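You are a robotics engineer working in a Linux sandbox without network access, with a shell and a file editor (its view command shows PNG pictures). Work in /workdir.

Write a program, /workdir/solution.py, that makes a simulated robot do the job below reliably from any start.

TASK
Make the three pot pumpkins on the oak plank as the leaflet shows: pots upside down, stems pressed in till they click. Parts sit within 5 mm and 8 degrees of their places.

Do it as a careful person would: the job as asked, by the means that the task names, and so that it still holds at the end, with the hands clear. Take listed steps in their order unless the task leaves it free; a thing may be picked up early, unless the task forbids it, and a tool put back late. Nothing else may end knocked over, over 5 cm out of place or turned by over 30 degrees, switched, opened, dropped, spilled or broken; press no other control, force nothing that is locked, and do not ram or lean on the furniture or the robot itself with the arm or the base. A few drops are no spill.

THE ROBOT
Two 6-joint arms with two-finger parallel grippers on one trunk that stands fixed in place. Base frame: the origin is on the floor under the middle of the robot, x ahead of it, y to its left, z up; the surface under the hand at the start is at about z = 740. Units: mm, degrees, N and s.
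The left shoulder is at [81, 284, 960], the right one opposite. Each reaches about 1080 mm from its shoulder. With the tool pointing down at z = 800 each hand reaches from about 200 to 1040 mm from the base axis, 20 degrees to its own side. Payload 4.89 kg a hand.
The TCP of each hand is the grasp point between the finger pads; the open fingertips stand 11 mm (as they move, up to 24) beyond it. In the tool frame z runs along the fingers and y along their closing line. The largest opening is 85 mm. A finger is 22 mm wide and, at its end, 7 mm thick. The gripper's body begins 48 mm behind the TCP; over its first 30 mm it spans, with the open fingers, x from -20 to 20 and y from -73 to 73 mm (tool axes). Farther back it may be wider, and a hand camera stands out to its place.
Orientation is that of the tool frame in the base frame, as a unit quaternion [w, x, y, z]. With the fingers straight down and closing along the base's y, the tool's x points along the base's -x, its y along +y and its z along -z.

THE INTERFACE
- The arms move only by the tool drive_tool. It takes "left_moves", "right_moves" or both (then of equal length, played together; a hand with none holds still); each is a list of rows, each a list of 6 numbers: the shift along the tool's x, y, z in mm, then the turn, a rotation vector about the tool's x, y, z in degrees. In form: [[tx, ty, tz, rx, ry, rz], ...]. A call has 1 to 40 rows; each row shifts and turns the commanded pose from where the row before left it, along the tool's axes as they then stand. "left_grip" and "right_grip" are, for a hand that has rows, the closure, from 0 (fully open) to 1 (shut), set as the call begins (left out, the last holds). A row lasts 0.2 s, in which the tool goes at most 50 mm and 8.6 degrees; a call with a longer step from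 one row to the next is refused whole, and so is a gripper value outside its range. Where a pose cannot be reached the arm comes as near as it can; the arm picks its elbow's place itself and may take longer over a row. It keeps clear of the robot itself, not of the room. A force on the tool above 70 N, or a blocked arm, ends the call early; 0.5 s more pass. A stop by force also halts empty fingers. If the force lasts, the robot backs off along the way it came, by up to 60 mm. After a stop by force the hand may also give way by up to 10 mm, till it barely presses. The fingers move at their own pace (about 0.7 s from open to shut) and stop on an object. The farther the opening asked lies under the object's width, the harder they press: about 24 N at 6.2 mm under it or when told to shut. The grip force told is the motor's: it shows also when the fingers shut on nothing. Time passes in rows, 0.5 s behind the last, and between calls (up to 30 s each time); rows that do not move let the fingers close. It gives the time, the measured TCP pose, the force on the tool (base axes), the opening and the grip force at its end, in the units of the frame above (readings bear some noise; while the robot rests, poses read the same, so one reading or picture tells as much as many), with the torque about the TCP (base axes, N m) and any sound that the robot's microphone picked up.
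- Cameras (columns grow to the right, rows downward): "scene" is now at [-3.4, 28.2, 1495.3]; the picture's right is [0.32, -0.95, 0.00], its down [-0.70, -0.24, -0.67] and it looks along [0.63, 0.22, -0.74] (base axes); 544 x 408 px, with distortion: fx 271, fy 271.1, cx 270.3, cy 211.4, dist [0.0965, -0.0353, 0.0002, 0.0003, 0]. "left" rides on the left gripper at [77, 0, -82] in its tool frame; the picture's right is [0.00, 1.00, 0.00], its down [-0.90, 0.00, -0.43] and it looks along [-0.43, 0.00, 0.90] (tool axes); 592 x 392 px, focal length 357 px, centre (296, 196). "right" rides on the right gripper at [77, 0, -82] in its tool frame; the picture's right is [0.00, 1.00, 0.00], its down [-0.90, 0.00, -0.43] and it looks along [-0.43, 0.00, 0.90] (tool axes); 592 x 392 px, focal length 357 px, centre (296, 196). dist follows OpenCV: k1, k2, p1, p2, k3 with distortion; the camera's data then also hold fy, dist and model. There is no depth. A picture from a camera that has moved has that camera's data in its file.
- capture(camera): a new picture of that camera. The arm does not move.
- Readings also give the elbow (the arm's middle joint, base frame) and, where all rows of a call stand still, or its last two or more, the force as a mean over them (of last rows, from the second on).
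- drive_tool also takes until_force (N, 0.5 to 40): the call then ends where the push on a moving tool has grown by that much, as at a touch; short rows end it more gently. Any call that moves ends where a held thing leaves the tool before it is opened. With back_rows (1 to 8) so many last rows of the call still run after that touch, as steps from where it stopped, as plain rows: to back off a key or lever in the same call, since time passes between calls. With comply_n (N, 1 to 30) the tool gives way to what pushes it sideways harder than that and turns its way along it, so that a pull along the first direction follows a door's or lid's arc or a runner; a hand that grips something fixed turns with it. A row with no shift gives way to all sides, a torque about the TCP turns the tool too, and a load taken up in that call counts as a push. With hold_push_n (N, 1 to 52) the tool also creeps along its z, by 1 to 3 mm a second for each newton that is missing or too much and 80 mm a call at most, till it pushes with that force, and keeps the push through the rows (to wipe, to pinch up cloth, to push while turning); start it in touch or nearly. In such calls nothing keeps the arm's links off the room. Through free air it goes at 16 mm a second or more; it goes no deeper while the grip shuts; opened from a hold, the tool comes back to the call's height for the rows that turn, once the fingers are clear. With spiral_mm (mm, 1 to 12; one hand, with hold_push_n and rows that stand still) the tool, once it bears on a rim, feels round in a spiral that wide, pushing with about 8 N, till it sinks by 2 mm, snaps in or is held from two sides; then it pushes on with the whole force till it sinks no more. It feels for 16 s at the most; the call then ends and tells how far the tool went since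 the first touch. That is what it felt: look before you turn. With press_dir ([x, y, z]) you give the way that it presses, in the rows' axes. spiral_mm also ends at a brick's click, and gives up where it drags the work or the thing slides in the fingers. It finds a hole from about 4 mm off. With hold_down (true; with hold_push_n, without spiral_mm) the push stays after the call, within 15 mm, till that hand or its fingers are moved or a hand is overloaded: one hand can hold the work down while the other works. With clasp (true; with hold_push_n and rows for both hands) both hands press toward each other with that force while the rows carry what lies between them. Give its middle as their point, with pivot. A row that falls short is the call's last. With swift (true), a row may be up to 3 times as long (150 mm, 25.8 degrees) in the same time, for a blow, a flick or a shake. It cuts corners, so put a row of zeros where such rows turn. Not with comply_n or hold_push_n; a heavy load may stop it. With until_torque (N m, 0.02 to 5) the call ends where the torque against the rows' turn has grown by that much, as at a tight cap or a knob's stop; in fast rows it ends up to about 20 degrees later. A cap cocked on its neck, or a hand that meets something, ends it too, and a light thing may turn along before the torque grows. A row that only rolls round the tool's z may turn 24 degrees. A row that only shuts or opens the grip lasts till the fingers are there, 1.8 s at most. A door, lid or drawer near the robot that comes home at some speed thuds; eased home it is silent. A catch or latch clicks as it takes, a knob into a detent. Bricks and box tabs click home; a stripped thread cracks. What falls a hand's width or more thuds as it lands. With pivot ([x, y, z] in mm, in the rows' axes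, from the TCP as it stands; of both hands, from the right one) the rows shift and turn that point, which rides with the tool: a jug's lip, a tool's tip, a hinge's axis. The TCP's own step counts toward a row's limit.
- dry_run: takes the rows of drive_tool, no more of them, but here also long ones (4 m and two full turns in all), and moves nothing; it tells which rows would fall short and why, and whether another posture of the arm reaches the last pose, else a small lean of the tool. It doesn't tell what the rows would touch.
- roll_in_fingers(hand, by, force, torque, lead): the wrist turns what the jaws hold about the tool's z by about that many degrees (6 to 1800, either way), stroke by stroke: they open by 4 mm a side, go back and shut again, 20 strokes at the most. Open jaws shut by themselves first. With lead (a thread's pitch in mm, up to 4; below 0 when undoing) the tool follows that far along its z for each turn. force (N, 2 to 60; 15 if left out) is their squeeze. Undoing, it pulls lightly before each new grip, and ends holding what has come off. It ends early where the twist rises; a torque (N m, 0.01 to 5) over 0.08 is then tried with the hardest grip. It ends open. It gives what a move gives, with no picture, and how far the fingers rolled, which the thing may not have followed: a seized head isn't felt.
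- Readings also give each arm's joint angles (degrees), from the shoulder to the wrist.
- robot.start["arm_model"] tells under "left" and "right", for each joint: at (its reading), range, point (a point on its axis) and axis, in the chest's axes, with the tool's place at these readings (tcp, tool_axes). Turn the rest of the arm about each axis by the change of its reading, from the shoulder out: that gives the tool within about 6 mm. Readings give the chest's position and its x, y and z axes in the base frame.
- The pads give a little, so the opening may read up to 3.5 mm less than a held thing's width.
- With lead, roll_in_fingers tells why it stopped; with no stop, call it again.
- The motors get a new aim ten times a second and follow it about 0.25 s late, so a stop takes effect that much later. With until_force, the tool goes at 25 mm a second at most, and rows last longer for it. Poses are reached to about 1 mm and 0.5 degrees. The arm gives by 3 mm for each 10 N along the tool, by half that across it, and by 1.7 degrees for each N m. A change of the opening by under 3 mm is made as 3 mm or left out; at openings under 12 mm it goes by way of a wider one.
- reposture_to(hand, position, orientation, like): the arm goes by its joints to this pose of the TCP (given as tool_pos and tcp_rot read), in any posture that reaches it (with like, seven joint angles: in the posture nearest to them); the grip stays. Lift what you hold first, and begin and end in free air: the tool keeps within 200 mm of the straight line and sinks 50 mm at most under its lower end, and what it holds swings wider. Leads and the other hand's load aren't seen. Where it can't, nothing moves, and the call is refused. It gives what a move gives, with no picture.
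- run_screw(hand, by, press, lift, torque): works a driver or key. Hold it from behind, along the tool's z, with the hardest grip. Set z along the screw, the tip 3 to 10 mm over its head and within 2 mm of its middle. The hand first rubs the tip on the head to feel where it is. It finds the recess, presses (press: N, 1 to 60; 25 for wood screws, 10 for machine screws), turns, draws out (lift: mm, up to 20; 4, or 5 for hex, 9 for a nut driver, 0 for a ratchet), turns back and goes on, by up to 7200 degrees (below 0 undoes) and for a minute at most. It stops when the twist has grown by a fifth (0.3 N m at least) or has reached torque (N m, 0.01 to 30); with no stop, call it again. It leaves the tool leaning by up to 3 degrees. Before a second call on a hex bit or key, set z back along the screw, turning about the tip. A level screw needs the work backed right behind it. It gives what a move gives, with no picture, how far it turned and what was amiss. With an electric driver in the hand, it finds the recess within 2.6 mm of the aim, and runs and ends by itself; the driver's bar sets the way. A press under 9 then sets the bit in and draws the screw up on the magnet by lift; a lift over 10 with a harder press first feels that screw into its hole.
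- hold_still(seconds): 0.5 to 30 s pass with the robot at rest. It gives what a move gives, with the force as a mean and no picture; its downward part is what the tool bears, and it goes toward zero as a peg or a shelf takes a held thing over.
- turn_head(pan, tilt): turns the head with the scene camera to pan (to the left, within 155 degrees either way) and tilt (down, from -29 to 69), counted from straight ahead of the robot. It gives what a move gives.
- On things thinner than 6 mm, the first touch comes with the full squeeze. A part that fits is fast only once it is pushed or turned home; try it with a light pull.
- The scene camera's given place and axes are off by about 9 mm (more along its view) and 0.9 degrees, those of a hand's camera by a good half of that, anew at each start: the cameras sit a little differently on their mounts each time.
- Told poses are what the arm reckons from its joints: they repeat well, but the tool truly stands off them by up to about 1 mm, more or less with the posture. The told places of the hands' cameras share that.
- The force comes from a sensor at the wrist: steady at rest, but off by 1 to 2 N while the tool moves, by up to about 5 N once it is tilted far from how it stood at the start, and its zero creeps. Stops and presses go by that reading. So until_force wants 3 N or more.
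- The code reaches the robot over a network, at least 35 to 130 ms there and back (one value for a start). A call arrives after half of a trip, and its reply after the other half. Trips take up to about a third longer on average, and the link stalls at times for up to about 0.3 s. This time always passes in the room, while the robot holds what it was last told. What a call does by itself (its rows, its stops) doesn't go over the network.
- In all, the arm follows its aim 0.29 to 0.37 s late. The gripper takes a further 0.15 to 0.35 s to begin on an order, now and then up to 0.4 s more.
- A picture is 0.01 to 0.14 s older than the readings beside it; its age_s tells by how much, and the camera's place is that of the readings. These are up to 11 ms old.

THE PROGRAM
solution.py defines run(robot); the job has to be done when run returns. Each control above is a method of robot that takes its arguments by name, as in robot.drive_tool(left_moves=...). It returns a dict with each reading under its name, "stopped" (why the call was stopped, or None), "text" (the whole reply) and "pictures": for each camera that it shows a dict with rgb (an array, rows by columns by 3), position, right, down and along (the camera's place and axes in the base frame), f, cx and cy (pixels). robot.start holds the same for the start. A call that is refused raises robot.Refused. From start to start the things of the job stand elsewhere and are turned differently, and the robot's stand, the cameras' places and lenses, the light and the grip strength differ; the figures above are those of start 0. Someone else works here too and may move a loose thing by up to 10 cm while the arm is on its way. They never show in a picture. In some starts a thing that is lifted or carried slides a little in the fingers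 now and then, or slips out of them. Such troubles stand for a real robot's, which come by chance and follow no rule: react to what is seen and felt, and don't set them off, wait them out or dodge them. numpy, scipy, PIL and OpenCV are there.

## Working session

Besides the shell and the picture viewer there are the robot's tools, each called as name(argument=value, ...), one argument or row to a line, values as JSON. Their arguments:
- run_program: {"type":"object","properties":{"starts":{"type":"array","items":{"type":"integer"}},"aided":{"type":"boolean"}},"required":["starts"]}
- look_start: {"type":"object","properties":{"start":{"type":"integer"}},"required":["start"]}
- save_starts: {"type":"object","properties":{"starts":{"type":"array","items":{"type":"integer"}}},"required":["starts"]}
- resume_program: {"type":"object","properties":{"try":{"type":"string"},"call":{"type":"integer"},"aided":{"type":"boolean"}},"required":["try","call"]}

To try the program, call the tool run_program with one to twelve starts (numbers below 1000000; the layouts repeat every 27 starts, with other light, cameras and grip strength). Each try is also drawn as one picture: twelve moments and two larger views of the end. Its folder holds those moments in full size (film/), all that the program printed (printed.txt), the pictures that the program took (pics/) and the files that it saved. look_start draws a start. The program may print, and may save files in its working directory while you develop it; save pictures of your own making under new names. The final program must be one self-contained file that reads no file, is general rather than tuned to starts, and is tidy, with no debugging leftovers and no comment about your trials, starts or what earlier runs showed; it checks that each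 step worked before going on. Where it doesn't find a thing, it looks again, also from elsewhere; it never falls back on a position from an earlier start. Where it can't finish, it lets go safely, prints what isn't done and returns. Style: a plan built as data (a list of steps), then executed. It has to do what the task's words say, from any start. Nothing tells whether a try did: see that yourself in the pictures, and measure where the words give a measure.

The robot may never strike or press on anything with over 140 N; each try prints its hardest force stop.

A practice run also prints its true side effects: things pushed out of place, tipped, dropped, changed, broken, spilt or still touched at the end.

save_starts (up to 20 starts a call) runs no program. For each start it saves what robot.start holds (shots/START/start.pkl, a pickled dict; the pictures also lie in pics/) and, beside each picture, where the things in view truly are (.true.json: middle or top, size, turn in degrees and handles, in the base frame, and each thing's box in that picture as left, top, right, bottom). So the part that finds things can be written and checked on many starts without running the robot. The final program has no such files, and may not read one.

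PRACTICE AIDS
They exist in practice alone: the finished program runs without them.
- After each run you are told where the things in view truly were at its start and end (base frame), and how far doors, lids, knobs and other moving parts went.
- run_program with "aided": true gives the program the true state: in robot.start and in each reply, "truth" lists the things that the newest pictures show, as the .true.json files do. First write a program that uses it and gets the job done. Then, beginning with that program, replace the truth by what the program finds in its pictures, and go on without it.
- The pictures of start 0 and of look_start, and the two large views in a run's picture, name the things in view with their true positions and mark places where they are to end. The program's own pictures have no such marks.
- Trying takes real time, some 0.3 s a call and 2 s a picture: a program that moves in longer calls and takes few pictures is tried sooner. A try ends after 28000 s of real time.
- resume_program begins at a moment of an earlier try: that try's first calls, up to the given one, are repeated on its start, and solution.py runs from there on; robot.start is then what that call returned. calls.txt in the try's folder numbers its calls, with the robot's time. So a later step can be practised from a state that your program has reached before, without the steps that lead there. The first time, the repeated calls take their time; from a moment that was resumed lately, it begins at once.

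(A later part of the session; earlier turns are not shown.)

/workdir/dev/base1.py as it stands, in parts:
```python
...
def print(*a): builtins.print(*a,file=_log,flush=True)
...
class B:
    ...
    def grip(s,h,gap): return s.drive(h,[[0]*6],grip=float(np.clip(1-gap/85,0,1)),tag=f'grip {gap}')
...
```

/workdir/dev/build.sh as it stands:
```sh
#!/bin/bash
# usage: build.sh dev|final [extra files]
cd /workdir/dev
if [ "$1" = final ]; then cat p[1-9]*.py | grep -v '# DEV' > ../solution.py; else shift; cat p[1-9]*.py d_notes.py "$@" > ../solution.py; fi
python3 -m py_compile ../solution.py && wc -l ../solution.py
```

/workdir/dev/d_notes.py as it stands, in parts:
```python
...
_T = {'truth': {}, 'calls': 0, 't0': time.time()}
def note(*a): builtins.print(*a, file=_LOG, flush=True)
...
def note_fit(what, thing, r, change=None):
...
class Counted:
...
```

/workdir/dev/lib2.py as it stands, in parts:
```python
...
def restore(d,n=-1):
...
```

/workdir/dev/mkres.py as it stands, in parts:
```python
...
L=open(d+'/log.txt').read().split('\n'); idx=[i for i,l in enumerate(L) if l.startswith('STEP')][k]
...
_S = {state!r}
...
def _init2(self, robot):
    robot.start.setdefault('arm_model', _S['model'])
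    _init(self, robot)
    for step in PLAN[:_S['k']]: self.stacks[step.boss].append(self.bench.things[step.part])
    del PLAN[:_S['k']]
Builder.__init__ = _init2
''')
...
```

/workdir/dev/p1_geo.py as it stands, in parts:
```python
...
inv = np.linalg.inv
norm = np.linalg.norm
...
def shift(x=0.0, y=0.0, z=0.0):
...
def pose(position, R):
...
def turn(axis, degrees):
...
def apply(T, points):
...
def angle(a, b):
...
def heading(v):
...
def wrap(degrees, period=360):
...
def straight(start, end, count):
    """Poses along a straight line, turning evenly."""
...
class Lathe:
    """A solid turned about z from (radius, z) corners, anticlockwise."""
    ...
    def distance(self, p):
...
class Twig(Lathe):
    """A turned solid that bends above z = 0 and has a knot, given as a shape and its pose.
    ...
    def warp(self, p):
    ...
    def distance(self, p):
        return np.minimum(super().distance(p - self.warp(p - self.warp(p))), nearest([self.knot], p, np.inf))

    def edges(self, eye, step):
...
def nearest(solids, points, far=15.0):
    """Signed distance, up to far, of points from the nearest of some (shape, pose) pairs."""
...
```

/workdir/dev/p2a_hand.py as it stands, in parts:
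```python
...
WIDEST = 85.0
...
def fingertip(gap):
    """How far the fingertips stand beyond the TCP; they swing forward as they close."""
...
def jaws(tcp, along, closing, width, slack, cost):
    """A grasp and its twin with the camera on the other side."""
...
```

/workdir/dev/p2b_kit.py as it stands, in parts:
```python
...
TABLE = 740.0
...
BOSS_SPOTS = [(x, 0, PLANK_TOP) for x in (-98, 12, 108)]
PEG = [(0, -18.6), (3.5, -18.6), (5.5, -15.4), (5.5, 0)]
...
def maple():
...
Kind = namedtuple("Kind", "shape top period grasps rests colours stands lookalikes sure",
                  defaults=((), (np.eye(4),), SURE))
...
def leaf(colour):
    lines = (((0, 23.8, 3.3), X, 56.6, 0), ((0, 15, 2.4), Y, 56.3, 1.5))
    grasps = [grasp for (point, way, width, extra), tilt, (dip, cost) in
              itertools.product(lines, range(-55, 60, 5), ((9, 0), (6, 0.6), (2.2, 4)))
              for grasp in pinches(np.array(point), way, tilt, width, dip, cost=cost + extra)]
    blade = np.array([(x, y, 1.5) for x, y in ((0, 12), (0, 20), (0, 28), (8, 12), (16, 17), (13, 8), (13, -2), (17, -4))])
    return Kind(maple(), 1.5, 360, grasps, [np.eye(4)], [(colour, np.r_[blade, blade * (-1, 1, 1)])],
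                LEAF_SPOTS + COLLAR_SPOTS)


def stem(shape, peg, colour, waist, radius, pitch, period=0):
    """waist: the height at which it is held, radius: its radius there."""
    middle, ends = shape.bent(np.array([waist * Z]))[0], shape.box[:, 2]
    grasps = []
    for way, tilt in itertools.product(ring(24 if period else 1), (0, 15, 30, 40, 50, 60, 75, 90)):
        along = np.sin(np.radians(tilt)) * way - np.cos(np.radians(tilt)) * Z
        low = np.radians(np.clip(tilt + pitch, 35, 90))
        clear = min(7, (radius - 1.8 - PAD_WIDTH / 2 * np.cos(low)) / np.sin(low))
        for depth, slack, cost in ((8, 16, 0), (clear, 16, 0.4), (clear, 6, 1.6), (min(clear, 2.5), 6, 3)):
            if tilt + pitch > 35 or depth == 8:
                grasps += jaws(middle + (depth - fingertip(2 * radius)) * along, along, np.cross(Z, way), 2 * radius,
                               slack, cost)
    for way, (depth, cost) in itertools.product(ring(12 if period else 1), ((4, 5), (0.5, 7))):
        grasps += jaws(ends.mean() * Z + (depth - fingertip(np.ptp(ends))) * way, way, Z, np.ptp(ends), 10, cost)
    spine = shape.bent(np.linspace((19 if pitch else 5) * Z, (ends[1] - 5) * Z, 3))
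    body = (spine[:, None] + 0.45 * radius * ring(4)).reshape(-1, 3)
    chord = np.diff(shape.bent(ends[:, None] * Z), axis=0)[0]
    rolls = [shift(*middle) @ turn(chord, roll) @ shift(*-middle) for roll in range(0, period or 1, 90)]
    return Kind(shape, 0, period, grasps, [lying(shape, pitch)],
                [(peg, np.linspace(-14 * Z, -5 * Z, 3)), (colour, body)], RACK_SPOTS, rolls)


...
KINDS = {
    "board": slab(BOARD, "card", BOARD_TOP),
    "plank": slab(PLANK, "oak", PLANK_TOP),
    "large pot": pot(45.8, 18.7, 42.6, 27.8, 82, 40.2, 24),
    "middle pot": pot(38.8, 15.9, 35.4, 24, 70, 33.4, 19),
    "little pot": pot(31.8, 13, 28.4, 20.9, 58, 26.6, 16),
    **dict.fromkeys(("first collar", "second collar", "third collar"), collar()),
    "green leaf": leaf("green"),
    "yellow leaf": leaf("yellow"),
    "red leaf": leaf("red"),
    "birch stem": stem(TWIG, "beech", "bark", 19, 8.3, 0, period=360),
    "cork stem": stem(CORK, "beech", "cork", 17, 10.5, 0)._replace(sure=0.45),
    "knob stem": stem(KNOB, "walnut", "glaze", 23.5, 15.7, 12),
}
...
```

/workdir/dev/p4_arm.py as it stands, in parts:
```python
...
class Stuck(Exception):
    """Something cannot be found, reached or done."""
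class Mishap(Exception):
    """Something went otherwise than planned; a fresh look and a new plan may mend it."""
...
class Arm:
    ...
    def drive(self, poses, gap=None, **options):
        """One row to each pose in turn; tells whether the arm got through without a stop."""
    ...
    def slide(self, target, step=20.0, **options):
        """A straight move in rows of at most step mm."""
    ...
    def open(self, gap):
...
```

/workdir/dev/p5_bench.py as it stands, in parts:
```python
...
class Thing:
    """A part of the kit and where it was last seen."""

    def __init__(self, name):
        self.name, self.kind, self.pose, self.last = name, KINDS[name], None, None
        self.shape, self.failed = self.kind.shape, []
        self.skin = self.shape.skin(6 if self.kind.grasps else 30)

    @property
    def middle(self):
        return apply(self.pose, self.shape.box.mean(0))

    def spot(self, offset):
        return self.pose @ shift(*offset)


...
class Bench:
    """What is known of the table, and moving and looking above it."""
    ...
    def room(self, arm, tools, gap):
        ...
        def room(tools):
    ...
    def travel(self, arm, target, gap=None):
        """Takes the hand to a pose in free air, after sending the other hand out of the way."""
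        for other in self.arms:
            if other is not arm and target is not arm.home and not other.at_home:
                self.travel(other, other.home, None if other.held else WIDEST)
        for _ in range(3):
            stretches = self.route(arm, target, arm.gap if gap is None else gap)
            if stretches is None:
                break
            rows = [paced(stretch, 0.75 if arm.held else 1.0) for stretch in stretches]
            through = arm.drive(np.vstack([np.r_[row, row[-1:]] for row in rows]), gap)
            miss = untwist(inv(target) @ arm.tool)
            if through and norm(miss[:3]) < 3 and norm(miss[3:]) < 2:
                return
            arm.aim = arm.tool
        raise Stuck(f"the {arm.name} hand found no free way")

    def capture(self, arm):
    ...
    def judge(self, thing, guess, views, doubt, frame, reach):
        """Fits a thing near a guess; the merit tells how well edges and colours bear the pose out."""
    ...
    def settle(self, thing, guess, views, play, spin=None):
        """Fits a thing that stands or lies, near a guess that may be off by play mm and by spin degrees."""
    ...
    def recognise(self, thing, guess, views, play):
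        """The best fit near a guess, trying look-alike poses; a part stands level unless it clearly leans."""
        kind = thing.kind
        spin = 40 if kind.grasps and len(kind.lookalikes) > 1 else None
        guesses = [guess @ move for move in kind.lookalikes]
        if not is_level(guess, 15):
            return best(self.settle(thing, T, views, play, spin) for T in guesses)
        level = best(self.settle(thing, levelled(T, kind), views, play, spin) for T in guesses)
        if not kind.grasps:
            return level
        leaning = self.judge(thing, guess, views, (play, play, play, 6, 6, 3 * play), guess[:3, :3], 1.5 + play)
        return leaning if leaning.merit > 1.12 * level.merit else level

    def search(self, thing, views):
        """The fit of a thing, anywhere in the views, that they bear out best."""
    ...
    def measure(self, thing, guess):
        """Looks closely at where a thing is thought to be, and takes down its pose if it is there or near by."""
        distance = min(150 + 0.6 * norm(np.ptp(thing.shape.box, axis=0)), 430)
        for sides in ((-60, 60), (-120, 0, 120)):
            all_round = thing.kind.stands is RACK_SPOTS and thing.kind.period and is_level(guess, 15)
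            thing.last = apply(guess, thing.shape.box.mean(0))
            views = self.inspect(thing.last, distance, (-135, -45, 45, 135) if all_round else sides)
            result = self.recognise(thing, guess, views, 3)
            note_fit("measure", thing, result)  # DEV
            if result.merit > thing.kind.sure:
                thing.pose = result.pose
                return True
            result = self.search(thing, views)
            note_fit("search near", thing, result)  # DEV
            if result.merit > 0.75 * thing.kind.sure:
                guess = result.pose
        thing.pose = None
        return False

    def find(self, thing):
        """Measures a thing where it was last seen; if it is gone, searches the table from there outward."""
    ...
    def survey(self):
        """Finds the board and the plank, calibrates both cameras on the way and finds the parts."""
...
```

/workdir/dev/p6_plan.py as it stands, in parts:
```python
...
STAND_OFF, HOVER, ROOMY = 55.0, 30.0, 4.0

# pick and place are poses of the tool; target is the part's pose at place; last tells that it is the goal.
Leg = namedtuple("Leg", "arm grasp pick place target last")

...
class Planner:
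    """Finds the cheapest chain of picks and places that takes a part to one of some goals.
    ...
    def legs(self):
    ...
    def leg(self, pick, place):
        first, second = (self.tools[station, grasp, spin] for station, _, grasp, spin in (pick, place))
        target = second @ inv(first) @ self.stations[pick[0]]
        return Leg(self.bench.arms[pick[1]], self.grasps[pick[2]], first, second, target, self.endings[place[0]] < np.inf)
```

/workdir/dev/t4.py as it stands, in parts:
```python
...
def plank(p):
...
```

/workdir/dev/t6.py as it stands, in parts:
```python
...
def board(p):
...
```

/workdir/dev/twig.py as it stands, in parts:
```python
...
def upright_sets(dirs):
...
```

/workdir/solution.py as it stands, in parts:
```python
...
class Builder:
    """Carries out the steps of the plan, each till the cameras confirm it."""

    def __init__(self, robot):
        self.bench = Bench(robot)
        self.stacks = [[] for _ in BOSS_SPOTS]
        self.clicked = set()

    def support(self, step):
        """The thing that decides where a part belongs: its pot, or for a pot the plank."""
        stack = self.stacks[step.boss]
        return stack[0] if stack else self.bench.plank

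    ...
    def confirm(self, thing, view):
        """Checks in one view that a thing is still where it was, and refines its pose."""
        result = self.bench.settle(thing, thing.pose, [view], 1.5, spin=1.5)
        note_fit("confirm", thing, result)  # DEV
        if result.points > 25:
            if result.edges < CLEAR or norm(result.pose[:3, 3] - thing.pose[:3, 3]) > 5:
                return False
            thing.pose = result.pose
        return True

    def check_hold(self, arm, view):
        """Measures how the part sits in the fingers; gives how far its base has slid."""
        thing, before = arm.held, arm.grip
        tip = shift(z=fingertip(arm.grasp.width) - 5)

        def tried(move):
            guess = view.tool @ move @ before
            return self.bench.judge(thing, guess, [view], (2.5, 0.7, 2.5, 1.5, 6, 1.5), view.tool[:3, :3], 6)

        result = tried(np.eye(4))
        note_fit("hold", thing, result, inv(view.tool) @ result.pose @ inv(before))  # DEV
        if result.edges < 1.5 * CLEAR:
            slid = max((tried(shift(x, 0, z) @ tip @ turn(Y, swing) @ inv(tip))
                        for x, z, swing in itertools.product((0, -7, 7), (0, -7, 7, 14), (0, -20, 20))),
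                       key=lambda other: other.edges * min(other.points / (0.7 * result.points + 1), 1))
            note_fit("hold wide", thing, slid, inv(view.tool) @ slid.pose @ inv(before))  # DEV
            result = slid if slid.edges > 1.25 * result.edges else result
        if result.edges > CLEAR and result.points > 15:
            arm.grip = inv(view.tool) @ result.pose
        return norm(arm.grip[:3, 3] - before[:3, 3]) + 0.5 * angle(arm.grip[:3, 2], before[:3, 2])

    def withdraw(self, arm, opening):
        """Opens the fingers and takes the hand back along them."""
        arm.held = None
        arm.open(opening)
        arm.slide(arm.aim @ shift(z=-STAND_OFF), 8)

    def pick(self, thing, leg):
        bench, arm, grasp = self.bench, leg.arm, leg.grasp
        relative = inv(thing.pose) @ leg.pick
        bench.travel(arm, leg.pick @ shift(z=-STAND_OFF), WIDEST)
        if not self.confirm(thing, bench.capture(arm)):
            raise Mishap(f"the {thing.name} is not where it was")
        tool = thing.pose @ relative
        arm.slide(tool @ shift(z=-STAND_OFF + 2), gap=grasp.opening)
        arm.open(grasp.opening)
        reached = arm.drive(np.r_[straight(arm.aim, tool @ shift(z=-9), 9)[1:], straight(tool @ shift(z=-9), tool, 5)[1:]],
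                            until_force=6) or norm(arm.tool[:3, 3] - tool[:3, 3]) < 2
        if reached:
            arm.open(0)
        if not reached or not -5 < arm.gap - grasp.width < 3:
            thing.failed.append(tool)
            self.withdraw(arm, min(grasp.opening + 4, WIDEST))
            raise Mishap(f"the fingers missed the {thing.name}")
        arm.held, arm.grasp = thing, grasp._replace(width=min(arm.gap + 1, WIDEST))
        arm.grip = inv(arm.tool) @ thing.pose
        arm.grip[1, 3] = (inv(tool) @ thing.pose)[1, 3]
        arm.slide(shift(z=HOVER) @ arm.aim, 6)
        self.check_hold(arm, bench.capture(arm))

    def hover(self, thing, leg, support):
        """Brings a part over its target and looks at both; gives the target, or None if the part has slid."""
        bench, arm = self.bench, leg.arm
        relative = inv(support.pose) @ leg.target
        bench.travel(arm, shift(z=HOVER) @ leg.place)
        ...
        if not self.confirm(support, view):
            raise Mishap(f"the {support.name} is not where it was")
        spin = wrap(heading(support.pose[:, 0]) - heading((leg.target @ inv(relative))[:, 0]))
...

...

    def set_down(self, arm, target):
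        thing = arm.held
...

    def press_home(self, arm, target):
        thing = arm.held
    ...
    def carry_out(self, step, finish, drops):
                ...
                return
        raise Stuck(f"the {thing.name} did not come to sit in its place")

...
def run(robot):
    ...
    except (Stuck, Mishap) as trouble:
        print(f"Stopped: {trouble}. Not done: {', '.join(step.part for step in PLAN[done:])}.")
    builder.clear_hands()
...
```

View /workdir/pics/a.png

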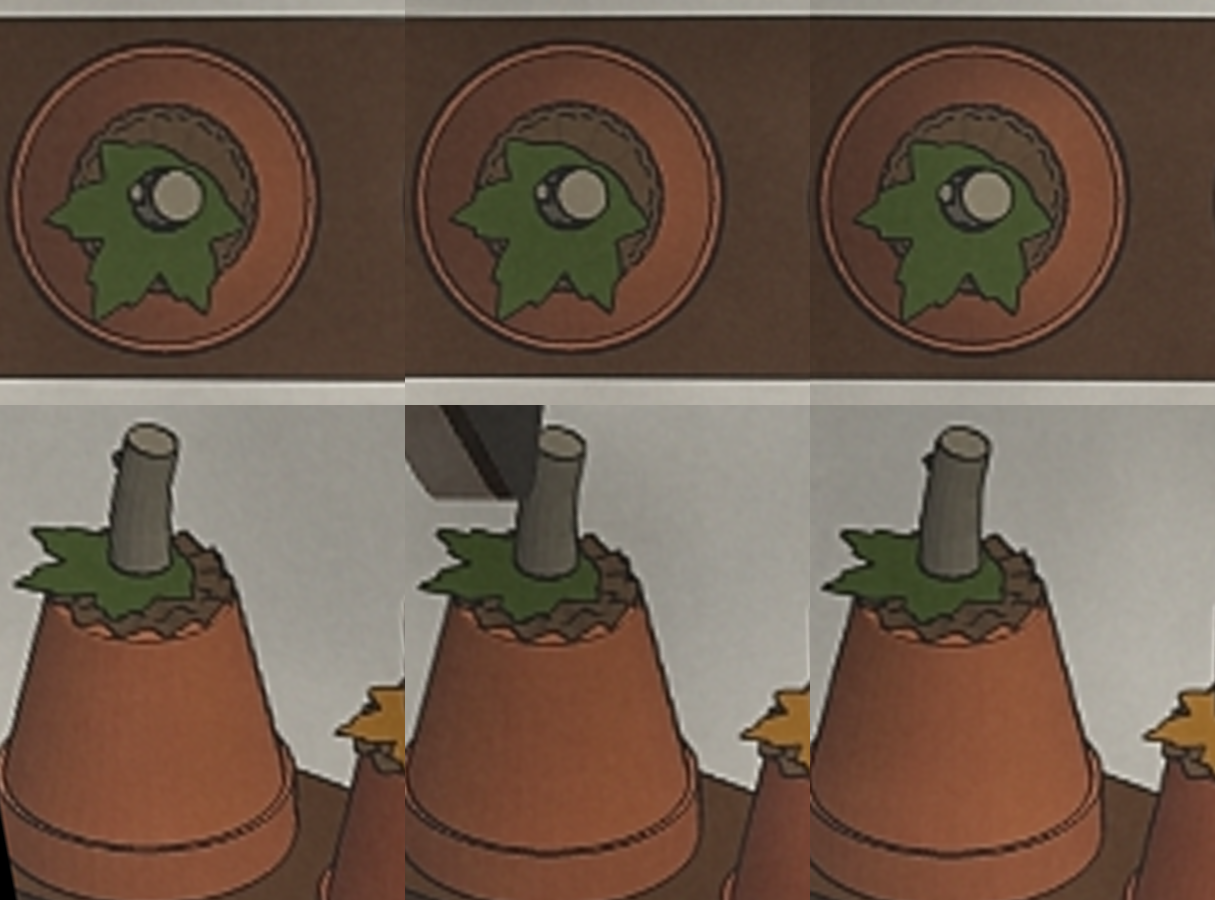

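```bash
cd /workdir && python3 - <<'E'
p='dev/p1_geo.py'; s=open(p).read()
s=s.replace('''        return np.minimum(super().distance(p - self.warp(p - self.warp(p))), nearest([self.knot], p, np.inf))
''','''        shape, T = self.knot
        return np.minimum(super().distance(p - self.warp(p - self.warp(p))), shape.distance(apply(inv(T), p)))

    def skin(self, step):
        shape, T = self.knot
        return np.r_[super().skin(step), apply(T, shape.skin(step))]
''')
open(p,'w').write(s)
p='dev/p2b_kit.py'; s=open(p).read()
old=s[s.index("TWIG = "):s.index("CORK = ")]
s=s.replace(old,'''TWIG = Twig(PEG + [(9.45, 0), (8.8, 13.8), (8.35, 27.6), (7.7, 41.4), (0, 41.4)], (1, 4, 7),
            [(0, 0, 0, 0, 0), (13.8, -0.2, 0, -0.06, -0.02), (27.6, 1.2, 0.1, -0.12, -0.04), (41.4, 3.85, 1.05, -0.18, -0.06)],
            (Lathe([(0, -8), (3.4, -8), (2.9, 0), (0, 0)], (2,)), shift(-8.2, 2.1, 33.3) @ turn(Z, 166) @ turn(Y, 43)))
''')
s=s.replace('''            if tilt + pitch > 35 or depth == 8:
                grasps += jaws(middle + (depth - fingertip(2 * radius)) * along, along, np.cross(Z, way), 2 * radius,
                               slack, cost)''','''            if tilt + pitch > 35 or depth == 8:
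                grasps += jaws(middle + (depth - fingertip(2 * radius)) * along, along, np.cross(Z, way), 2 * radius,
                               slack, cost + on_knot)''')
s=s.replace('''        for depth, slack, cost in ((8, 16, 0), (clear''','''        on_knot = 4 * (way[1] * along[2]) ** 2
        for depth, slack, cost in ((8, 16, 0), (clear''')
s=s.replace('"bark", 19, 8.3, 0, period=360)','"bark", 19, 8.6, 0, period=360)')
s=s.replace("Kind(maple(), 1.5, 360","Kind(maple(), 2.5, 360")
open(p,'w').write(s)

p='dev/p5_bench.py'; s=open(p).read()
s=s.replace('''        self.shape, self.failed = self.kind.shape, []
''','''        self.shape, self.failed, self.doubted = self.kind.shape, [], None
''')
s=s.replace('''                self.travel(other, other.home, None if other.held else WIDEST)''','''                self.travel(other, other.home, WIDEST)''')
s=s.replace('''            if result.merit > thing.kind.sure:
                thing.pose = result.pose
                return True
''','''            if result.merit > thing.kind.sure:
                thing.pose = result.pose
                return True
''')
open(p,'w').write(s)

p='dev/p6_plan.py'; s=open(p).read()
s=s.replace('''# pick and place are poses of the tool; target is the part's pose at place; last tells that it is the goal.
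Leg = namedtuple("Leg", "arm grasp pick place target last")''','''# pick and place are poses of the tool; target is the part's pose at place; last tells that it is the goal;
# room is what the hand has to spare at the pick.
Leg = namedtuple("Leg", "arm grasp pick place target last room")''')
s=s.replace('''        return Leg(self.bench.arms[pick[1]], self.grasps[pick[2]], first, second, target, self.endings[place[0]] < np.inf)''',
'''        return Leg(self.bench.arms[pick[1]], self.grasps[pick[2]], first, second, target,
                   self.endings[place[0]] < np.inf, self.room(pick))''')
open(p,'w').write(s)
E
cat > dev/p7_work.py <<'E'


# ---------------------------------------------------------------- handling

CLEAR = 0.36
HARDEST_PUSH = 33.0


class Handler:
    """Picks, carries and places single parts, checking each move by sight and touch."""

    def __init__(self, bench):
        self.bench = bench

    def confirm(self, thing, view):
        """Checks in one view that a thing is still where it was, and refines its pose.

        A doubt is not raised twice for one place: the thing has been measured there again in between.
        """
        result = self.bench.settle(thing, thing.pose, [view], 1.5, spin=1.5)
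        note_fit("confirm", thing, result)  # DEV
        if result.points < 25:
            return True
        if result.edges > CLEAR and norm(result.pose[:3, 3] - thing.pose[:3, 3]) < 5:
            thing.pose = result.pose
            return True
        before, thing.doubted = thing.doubted, thing.middle
        return before is not None and norm(before - thing.middle) < 2.5

    def check_hold(self, arm, view):
        """Measures how the part sits in the fingers; gives how far it has slid."""
        thing, before = arm.held, arm.grip
        tip = shift(z=fingertip(arm.grasp.width) - 5)

        def tried(move):
            guess = view.tool @ move @ before
            return self.bench.judge(thing, guess, [view], (2, 0.7, 2, 1.5, 6, 2.5), view.tool[:3, :3], 6)

        result = tried(np.eye(4))
        note_fit("hold", thing, result, inv(view.tool) @ result.pose @ inv(before))  # DEV
        if result.edges < 1.5 * CLEAR:
            slid = max((tried(shift(x, 0, z) @ tip @ turn(Y, swing) @ inv(tip))
                        for x, z, swing in itertools.product((0, -7, 7), (0, -7, 7, 14), (0, -20, 20))),
                       key=lambda other: other.edges * min(other.points / (0.7 * result.points + 1), 1))
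            if slid.edges > 1.1 * result.edges: note_fit("hold wide", thing, slid, inv(view.tool) @ slid.pose @ inv(before))  # DEV
            result = slid if slid.edges > 1.25 * result.edges else result
        if result.edges > CLEAR and result.points > 15:
            arm.grip = inv(view.tool) @ result.pose
        return norm(arm.grip[:3, 3] - before[:3, 3]) + 0.5 * angle(arm.grip[:3, 2], before[:3, 2])

    def withdraw(self, arm, opening):
        """Opens the fingers and takes the hand back along them."""
        arm.held = None
        arm.open(opening)
        arm.slide(arm.aim @ shift(z=-STAND_OFF), 8)

    def pick(self, thing, leg):
        """Looks at a part from close by, grips it and lifts it."""
        bench, arm, grasp = self.bench, leg.arm, leg.grasp
        relative = inv(thing.pose) @ leg.pick
        thing.failed.append(leg.pick)
        bench.travel(arm, leg.pick @ shift(z=-STAND_OFF), WIDEST)
        if not self.confirm(thing, bench.capture(arm)):
            raise Mishap(f"the {thing.name} is not where it was")
        tool = thing.pose @ relative
        arm.slide(tool @ shift(z=-STAND_OFF + 2), gap=grasp.opening)
        arm.open(grasp.opening)
        near = tool @ shift(z=-9)
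        reached = (arm.drive(np.r_[straight(arm.aim, near, 9)[1:], straight(near, tool, 5)[1:]], until_force=6)
                   or norm(arm.tool[:3, 3] - tool[:3, 3]) < 2)
        if reached:
            arm.open(0)
        if not reached or not -5 < arm.gap - grasp.width < 4:
            self.withdraw(arm, min(grasp.opening + 4, WIDEST))
            raise Mishap(f"the fingers missed the {thing.name}")
        arm.held, arm.grasp = thing, grasp._replace(width=min(arm.gap + 1, WIDEST))
        arm.grip = inv(arm.tool) @ thing.pose
        arm.grip[1, 3] = inv(relative)[1, 3]
        arm.slide(shift(z=HOVER) @ arm.aim, 6)
        self.check_hold(arm, bench.capture(arm))
        thing.failed.pop()

    def hover(self, leg, support):
        """Brings the held part over its target and looks at both; gives the target, or None if the part has slid."""
        bench, arm, before = self.bench, leg.arm, support.pose
        bench.travel(arm, shift(z=HOVER) @ leg.place)
        view = bench.capture(arm)
        if self.check_hold(arm, view) > 4:
            return None
        if not self.confirm(support, view) and support is not bench.board:
            raise Mishap(f"the {support.name} is not where it was")
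        moved = support.pose @ inv(before) @ leg.target
        return pose(moved[:3, 3], leg.target[:3, :3])

    def lower(self, arm, target, beyond, allowed):
        """Lowers the held part to its target and a little beyond, till it touches; it may stop allowed mm short."""
        tool = target @ inv(arm.grip)
        free = max(8.0, 3 - arm.held.shape.box[0, 2])
        arm.slide(shift(z=HOVER - 2) @ tool, 6)
        tool = shift(*(arm.aim - arm.tool)[:3, 3]) @ tool
        heights = np.r_[np.arange(HOVER - 5, free, -4.0), np.linspace(free, -beyond, int((free + beyond) / 1.2) + 1)]
        arm.drive([shift(z=height) @ tool for height in heights], until_force=4.5)
        height = (arm.tool @ arm.grip - target)[2, 3]
        note("lowered", arm.held.name, round(height, 1))  # DEV
        if height > allowed:
            arm.slide(shift(z=HOVER - height) @ arm.aim, 6)
            raise Mishap(f"the {arm.held.name} met something on its way down")

    def set_down(self, arm, target):
        """Puts the held part down and lets go."""
        thing = arm.held
        self.lower(arm, target, 0.5 if isinstance(thing.shape, Sheet) else 2.0, 3.5)
        thing.pose = target
        self.withdraw(arm, arm.grasp.opening)

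    def press_home(self, arm, target):
        """Puts the held stem into its hole, pushes harder and harder till it clicks, eases off and lets go."""
        thing = arm.held
        self.lower(arm, target, 0.0, 7.5)
        touch, slack = arm.tool[2, 3], (arm.aim - arm.tool)[2, 3]
        for _ in range(12):
            arm.slide(shift(z=-2.5) @ arm.aim, 0.9)
            thing.clicked = any(sound in arm.reading["text"] for sound in ("snap", "click"))
            if thing.clicked or norm(arm.force) > HARDEST_PUSH or touch - arm.tool[2, 3] > 7:
                break
        note("pressed", thing.name, thing.clicked, arm.force, round(touch - arm.tool[2, 3], 1), (arm.tool @ arm.grip - target)[:3, 3])  # DEV
        arm.slide(shift(z=slack - (arm.aim - arm.tool)[2, 3]) @ arm.aim, 3)
        thing.pose = target
        self.withdraw(arm, arm.grasp.opening)

    def let_go(self):
        """Lowers whatever a hand still holds till it touches, and releases it."""
        for arm in self.bench.arms:
            if thing := arm.held:
                height = apply(arm.tool @ arm.grip, thing.skin)[:, 2].min() - TABLE
                arm.slide(shift(z=-height) @ arm.aim, 3, until_force=4.5)
                thing.pose = arm.tool @ arm.grip
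                self.withdraw(arm, arm.grasp.opening)

    def deliver(self, thing, goals, support, finish):
        """Takes a held part to a goal and finishes it there, or else sets it down on the board."""
        for _ in range(5):
            try:
                leg = Planner(self.bench, thing, goals).legs()[0]
                last = bool(leg.last and goals)
                target = self.hover(leg, support if last else self.bench.board)
                if target is not None:
                    return (finish if last else self.set_down)(leg.arm, target)
            except (Mishap, Stuck) as trouble:
                note("mishap in hand:", trouble)  # DEV
                if not any(arm.held for arm in self.bench.arms):
                    raise
                goals = []
        self.let_go()


# ---------------------------------------------------------------- the plan

# picture: the leaflet's step; boss: counted from the plank's end with the largest one; turn: against the plank.
Step = namedtuple("Step", "picture action part boss turn", defaults=(0,))

PLAN = [
    Step(2, "set_down", "large pot", 0),
    Step(2, "set_down", "middle pot", 1),
    Step(2, "set_down", "little pot", 2),
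    Step(3, "set_down", "first collar", 0),
    Step(3, "set_down", "second collar", 1),
    Step(3, "set_down", "third collar", 2),
    Step(4, "set_down", "green leaf", 0, turn=150),
    Step(4, "set_down", "yellow leaf", 1, turn=200),
    Step(4, "set_down", "red leaf", 2, turn=165),
    Step(5, "press_home", "birch stem", 0),
    Step(5, "press_home", "cork stem", 1),
    Step(5, "press_home", "knob stem", 2),
]
ATTEMPTS = 10


def beneath(step):
    """The steps whose parts lie under a step's part, from the pot upward."""
    return [other for other in PLAN if other.boss == step.boss and other.picture < step.picture]


class Builder:
    """Carries out the steps of the plan, each till the cameras confirm it."""

    def __init__(self, robot):
        self.bench = Bench(robot)
        self.things, self.handler, self.done = self.bench.things, Handler(self.bench), set()

    def support(self, step):
        """The thing that decides where a part belongs: its pot, or for a pot the plank."""
        return next((self.things[other.part] for other in beneath(step)), self.bench.plank)

    def goal(self, step):
        T = self.bench.plank.spot(BOSS_SPOTS[step.boss]) @ shift(z=sum(KINDS[other.part].top for other in beneath(step)))
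        if beneath(step):
            T[:2, 3] = self.support(step).pose[:2, 3]
        return T @ turn(Z, step.turn)

    def sits(self, step, millimetres=2.3, degrees=4.5):
        """Looks at a part afresh; tells whether it is in its place and, if it is a stem, has clicked."""
        thing = self.things[step.part]
        self.bench.find(thing)
        off = inv(self.goal(step)) @ thing.pose
        twisted = abs(wrap(heading(off[:, 0]), thing.kind.period)) if thing.kind.period else 0
        note("sits?", step.part, off[:3, 3], round(angle(off[:3, 2], Z), 1), round(twisted, 1))  # DEV
        return (norm(off[:2, 3]) < millimetres and abs(off[2, 3]) < millimetres + 0.7
                and max(angle(off[:3, 2], Z), twisted) < degrees and (thing.clicked or step.action == "set_down"))

    def prepare(self, step):
        """Measures what a part goes on, and puts that right first if it has left its place."""
        self.bench.find(self.support(step))
        for other in beneath(step)[-1:]:
            if not self.sits(other, 2.8, 5.5):
                self.done.discard(other)
                self.carry_out(other)

    def carry_out(self, step, least_room=-np.inf):
        """Moves a part, grasp by grasp, till it sits; gives up at once if the hand has less room than asked."""
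        thing, handler = self.things[step.part], self.handler
        drops = (0, 2, 4) if isinstance(thing.shape, Sheet) else (0,)
        self.prepare(step)
        if thing.pose is None:
            self.bench.find(thing)
        for _ in range(ATTEMPTS):
            goals = [(shift(z=drop) @ self.goal(step), 0.4 * drop) for drop in drops]
            leg = Planner(self.bench, thing, goals).legs()[0]
            if leg.room < least_room:
                raise Stuck(f"there is too little room round the {thing.name}")
            least_room, doubted = -np.inf, self.support(step).doubted
            try:
                handler.pick(thing, leg)
                handler.deliver(thing, goals, self.support(step), getattr(handler, step.action))
            except (Mishap, Stuck) as trouble:
                note("mishap:", trouble)  # DEV
                handler.let_go()
            if self.support(step).doubted is not doubted:
                self.prepare(step)
            if self.sits(step, *((4.5, 7.5) if thing.clicked else ())):
                self.done.add(step)
                return
            if thing.clicked:
                break
        raise Stuck(f"the {thing.name} did not come to sit in its place")

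    def build(self):
        """Goes through the leaflet's pictures in order; within one, a part that is hemmed in waits for the others."""
        for _, steps in itertools.groupby(PLAN, key=lambda step: step.picture):
            steps, trouble = list(steps), None
            for least_room, step in itertools.product((0.8, -np.inf, -np.inf), steps):
                try:
                    if step not in self.done and not self.things[step.part].clicked:
                        note("STEP", step, "call", _T["calls"])  # DEV
                        self.carry_out(step, least_room)
                except (Mishap, Stuck) as error:
                    note("postponed:", error)  # DEV
                    trouble = error
            if not self.done.issuperset(steps):
                raise trouble

    def clear_hands(self):
        self.handler.let_go()
        for arm in self.bench.arms:
            try:
                if not arm.at_home:
                    self.bench.travel(arm, arm.home)
            except Stuck:
                arm.slide(shift(z=120) @ arm.aim, until_force=10)


def run(robot):
    robot = Counted(robot)  # DEV
    builder = Builder(robot)
    try:
        builder.bench.survey()
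        builder.build()
    except (Stuck, Mishap, robot.Refused) as trouble:
        print(f"Stopped: {trouble}.")
    builder.clear_hands()
    left = [step.part for step in PLAN if step not in builder.done]
    print(f"Not done: {', '.join(left)}." if left else "The three pumpkins are made.")
E
python3 - <<'E'
p='/workdir/dev/p4_arm.py'; s=open(p).read()
s=s.replace('''    @property
    def at_home(self):''','''    @property
    def force(self):
        return np.array(self.reading[self.name + "_contact_force"])

    @property
    def at_home(self):''')
open(p,'w').write(s)
p='/workdir/dev/p5_bench.py'; s=open(p).read()
s=s.replace('''    """A part of the kit and where it was last seen."""

    def __init__(self, name):
        self.name, self.kind, self.pose, self.last = name, KINDS[name], None, None
        self.shape, self.failed, self.doubted = self.kind.shape, [], None
        self.skin = self.shape.skin(6 if self.kind.grasps else 30)
''','''    """A part of the kit and what is known of it.

    pose is None while it is lost; last: where it was then; doubted: where a look has missed it;
    failed: poses of the tool that did not get hold of it.
    """

    def __init__(self, name):
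        self.name, self.kind, self.shape = name, KINDS[name], KINDS[name].shape
        self.skin = self.shape.skin(6 if self.kind.grasps else 30)
        self.pose = self.last = self.doubted = None
        self.failed, self.clicked = [], False
''')
open(p,'w').write(s)
p='/workdir/dev/mkres.py'; s=open(p).read()
s=s.replace('''    for step in PLAN[:_S['k']]: self.stacks[step.boss].append(self.bench.things[step.part])
    del PLAN[:_S['k']]
''','''    self.done |= set(step for step in PLAN if step.part in _S['done'])
''')
s=s.replace(",k=k)",",done=list({re.search(r\"part='(.*?)'\",l)[1] for l in L[:idx] if l.startswith('STEP')}-{re.search(r\"part='(.*?)'\",l)[1] for l in L[idx:] if l.startswith('STEP')}-({'cork stem','knob stem'} if run=='012' else set())))")
open(p,'w').write(s)
E
dev/build.sh dev
cat > dev/t19.py <<'E'
exec(open('dev/twig.py').read().split("if __name__")[0])
for d,V,T,yaw,old in upright_sets(sys.argv[1:]):
    b,arm,v=restore(d,V[-1].n); th=b.things['birch stem']; out=[]
    for sp in (0,25,-40,130):
        r=b.recognise(th,T@turn(Z,sp),V,3); out.append('%.1f(e%.2f t%.0f)'%(wrap(heading(r.pose[:,0])-yaw),r.edges,angle(r.pose[:3,2],Z)))
    print(d,yaw,'old',wrap(old-yaw),*out,'| single',[round(wrap(heading(b.settle(th,T@turn(Z,5),[v],1.5,20).pose[:,0])-yaw)) for v in V])
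E
OMP_NUM_THREADS=1 python3 dev/t19.py runs/014_start34
```

```text
1672 ../solution.py
runs/014_start34 14.0 old 10.0 0.2(e0.63 t0) 0.3(e0.63 t0) -6.7(e0.50 t0) 26.7(e0.41 t0) | single [0, 0, 0, 0]
runs/014_start34 -97.0 old 14.0 0.9(e0.60 t0) 0.9(e0.60 t0) 0.5(e0.60 t0) 1.1(e0.60 t0) | single [1, 3, 3, 0]
```

```bash
cd /workdir && sed -i 's/for roll in range(0, period or 1, 90)\]/for roll in range(0, period or 1, 30)]/' dev/p2b_kit.py && sed -i 's/spin = 40 if kind.grasps and len/spin = 20 if kind.grasps and len/' dev/p5_bench.py && OMP_NUM_THREADS=1 python3 dev/t19.py runs/014_start34; cat dev/ideal.py | head -50; dev/build.sh dev
```

```text
runs/014_start34 14.0 old 10.0 0.2(e0.63 t0) 0.2(e0.63 t0) 0.2(e0.63 t0) 0.2(e0.63 t0) | single [0, 0, 0, 0]
runs/014_start34 -97.0 old 14.0 0.9(e0.60 t0) 0.6(e0.60 t0) 0.1(e0.61 t0) 0.7(e0.60 t0) | single [1, 3, 3, 0]
# whole job with ideal perception on a kinematic robot
import sys,os,pickle,json,time,glob
import numpy as np
sys.path.insert(0,'/workdir/dev'); from fake import Fake
def main(n):
    os.makedirs(f'/tmp/id{n}',exist_ok=True); os.chdir(f'/tmp/id{n}')
    G={'__name__':'sol'}; exec(compile(open('/workdir/solution.py').read(),'/workdir/solution.py','exec'),G)
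    B,U=G['Bench'],G['Builder']; P=pickle.load(open(f'/workdir/dev/lay{n}.pkl','rb')); rob=Fake(n,G); st={}
    def survey(s):
        for k,T in P.items(): s.things[k].pose=T
        s.fence()
    def find(s,t):
        size=np.linalg.norm(np.ptp(t.shape.box,axis=0)); ar=t.kind.stands is G['RACK_SPOTS'] and t.kind.period and G['is_level'](t.pose,15)
        if not s.inspect(t.middle,min(150+.6*size,430),(-135,-45,45,135) if ar else (-60,60)): print('NO VIEW',t.name)
        if t.kind.stands and 'stem' not in t.name and t.pose[2,3]>800: t.pose=t.pose.copy(); t.pose[2,3]=st['goal'][2,3]
    B.survey=survey; B.find=find; B.capture=lambda s,a:True; U.confirm=lambda *a:True; U.check_hold=lambda *a:0
    route=B.route
    def rt(s,arm,target,gap):
        r=route(s,arm,target,gap)
        if r is None and sys._getframe(1).f_code.co_name=='travel':
            e=np.array([arm.aim,target]); print('NOROUTE',arm.held and arm.held.name,e[:,:3,3].round().tolist(),arm.inverse(e).round().tolist(),s.room(arm,e,arm.gap).round(1),arm.strain(e).round(1))
            for lv in (0,1):
                t=G['paced'](arm.swing(G['shift'](z=110)@e[0],G['shift'](z=110)@e[1],lv,1),.4); print('  ',s.room(arm,t,arm.gap).round()[::2],arm.strain(t).round()[::2])
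        return r
    B.route=rt
    pick=U.pick
    def pk(s,t,leg): st['w']=leg.grasp.width; st.setdefault('legs',[]).append(t.name[0]+t.name.split()[1][0]+leg.arm.name[0].upper()); return pick(s,t,leg)
    U.pick=pk; goal=U.goal
    def gl(s,step): st['goal']=goal(s,step); return st['goal']
    U.goal=gl; dt=rob.drive_tool
    def drive(**k):
        o=dt(**k)
        for h in ('left','right'):
            if k.get(h+'_grip')==1: o[h+'_finger_gap']=st['w']-1
        o['text']='click'; return o
    rob.drive_tool=drive; t=time.time(); G['run'](rob); print(n,round(time.time()-t),'s sim',rob.o['clock'],' '.join(st['legs']),flush=True)
for n in sys.argv[1:]: main(int(n))
1672 ../solution.py
```

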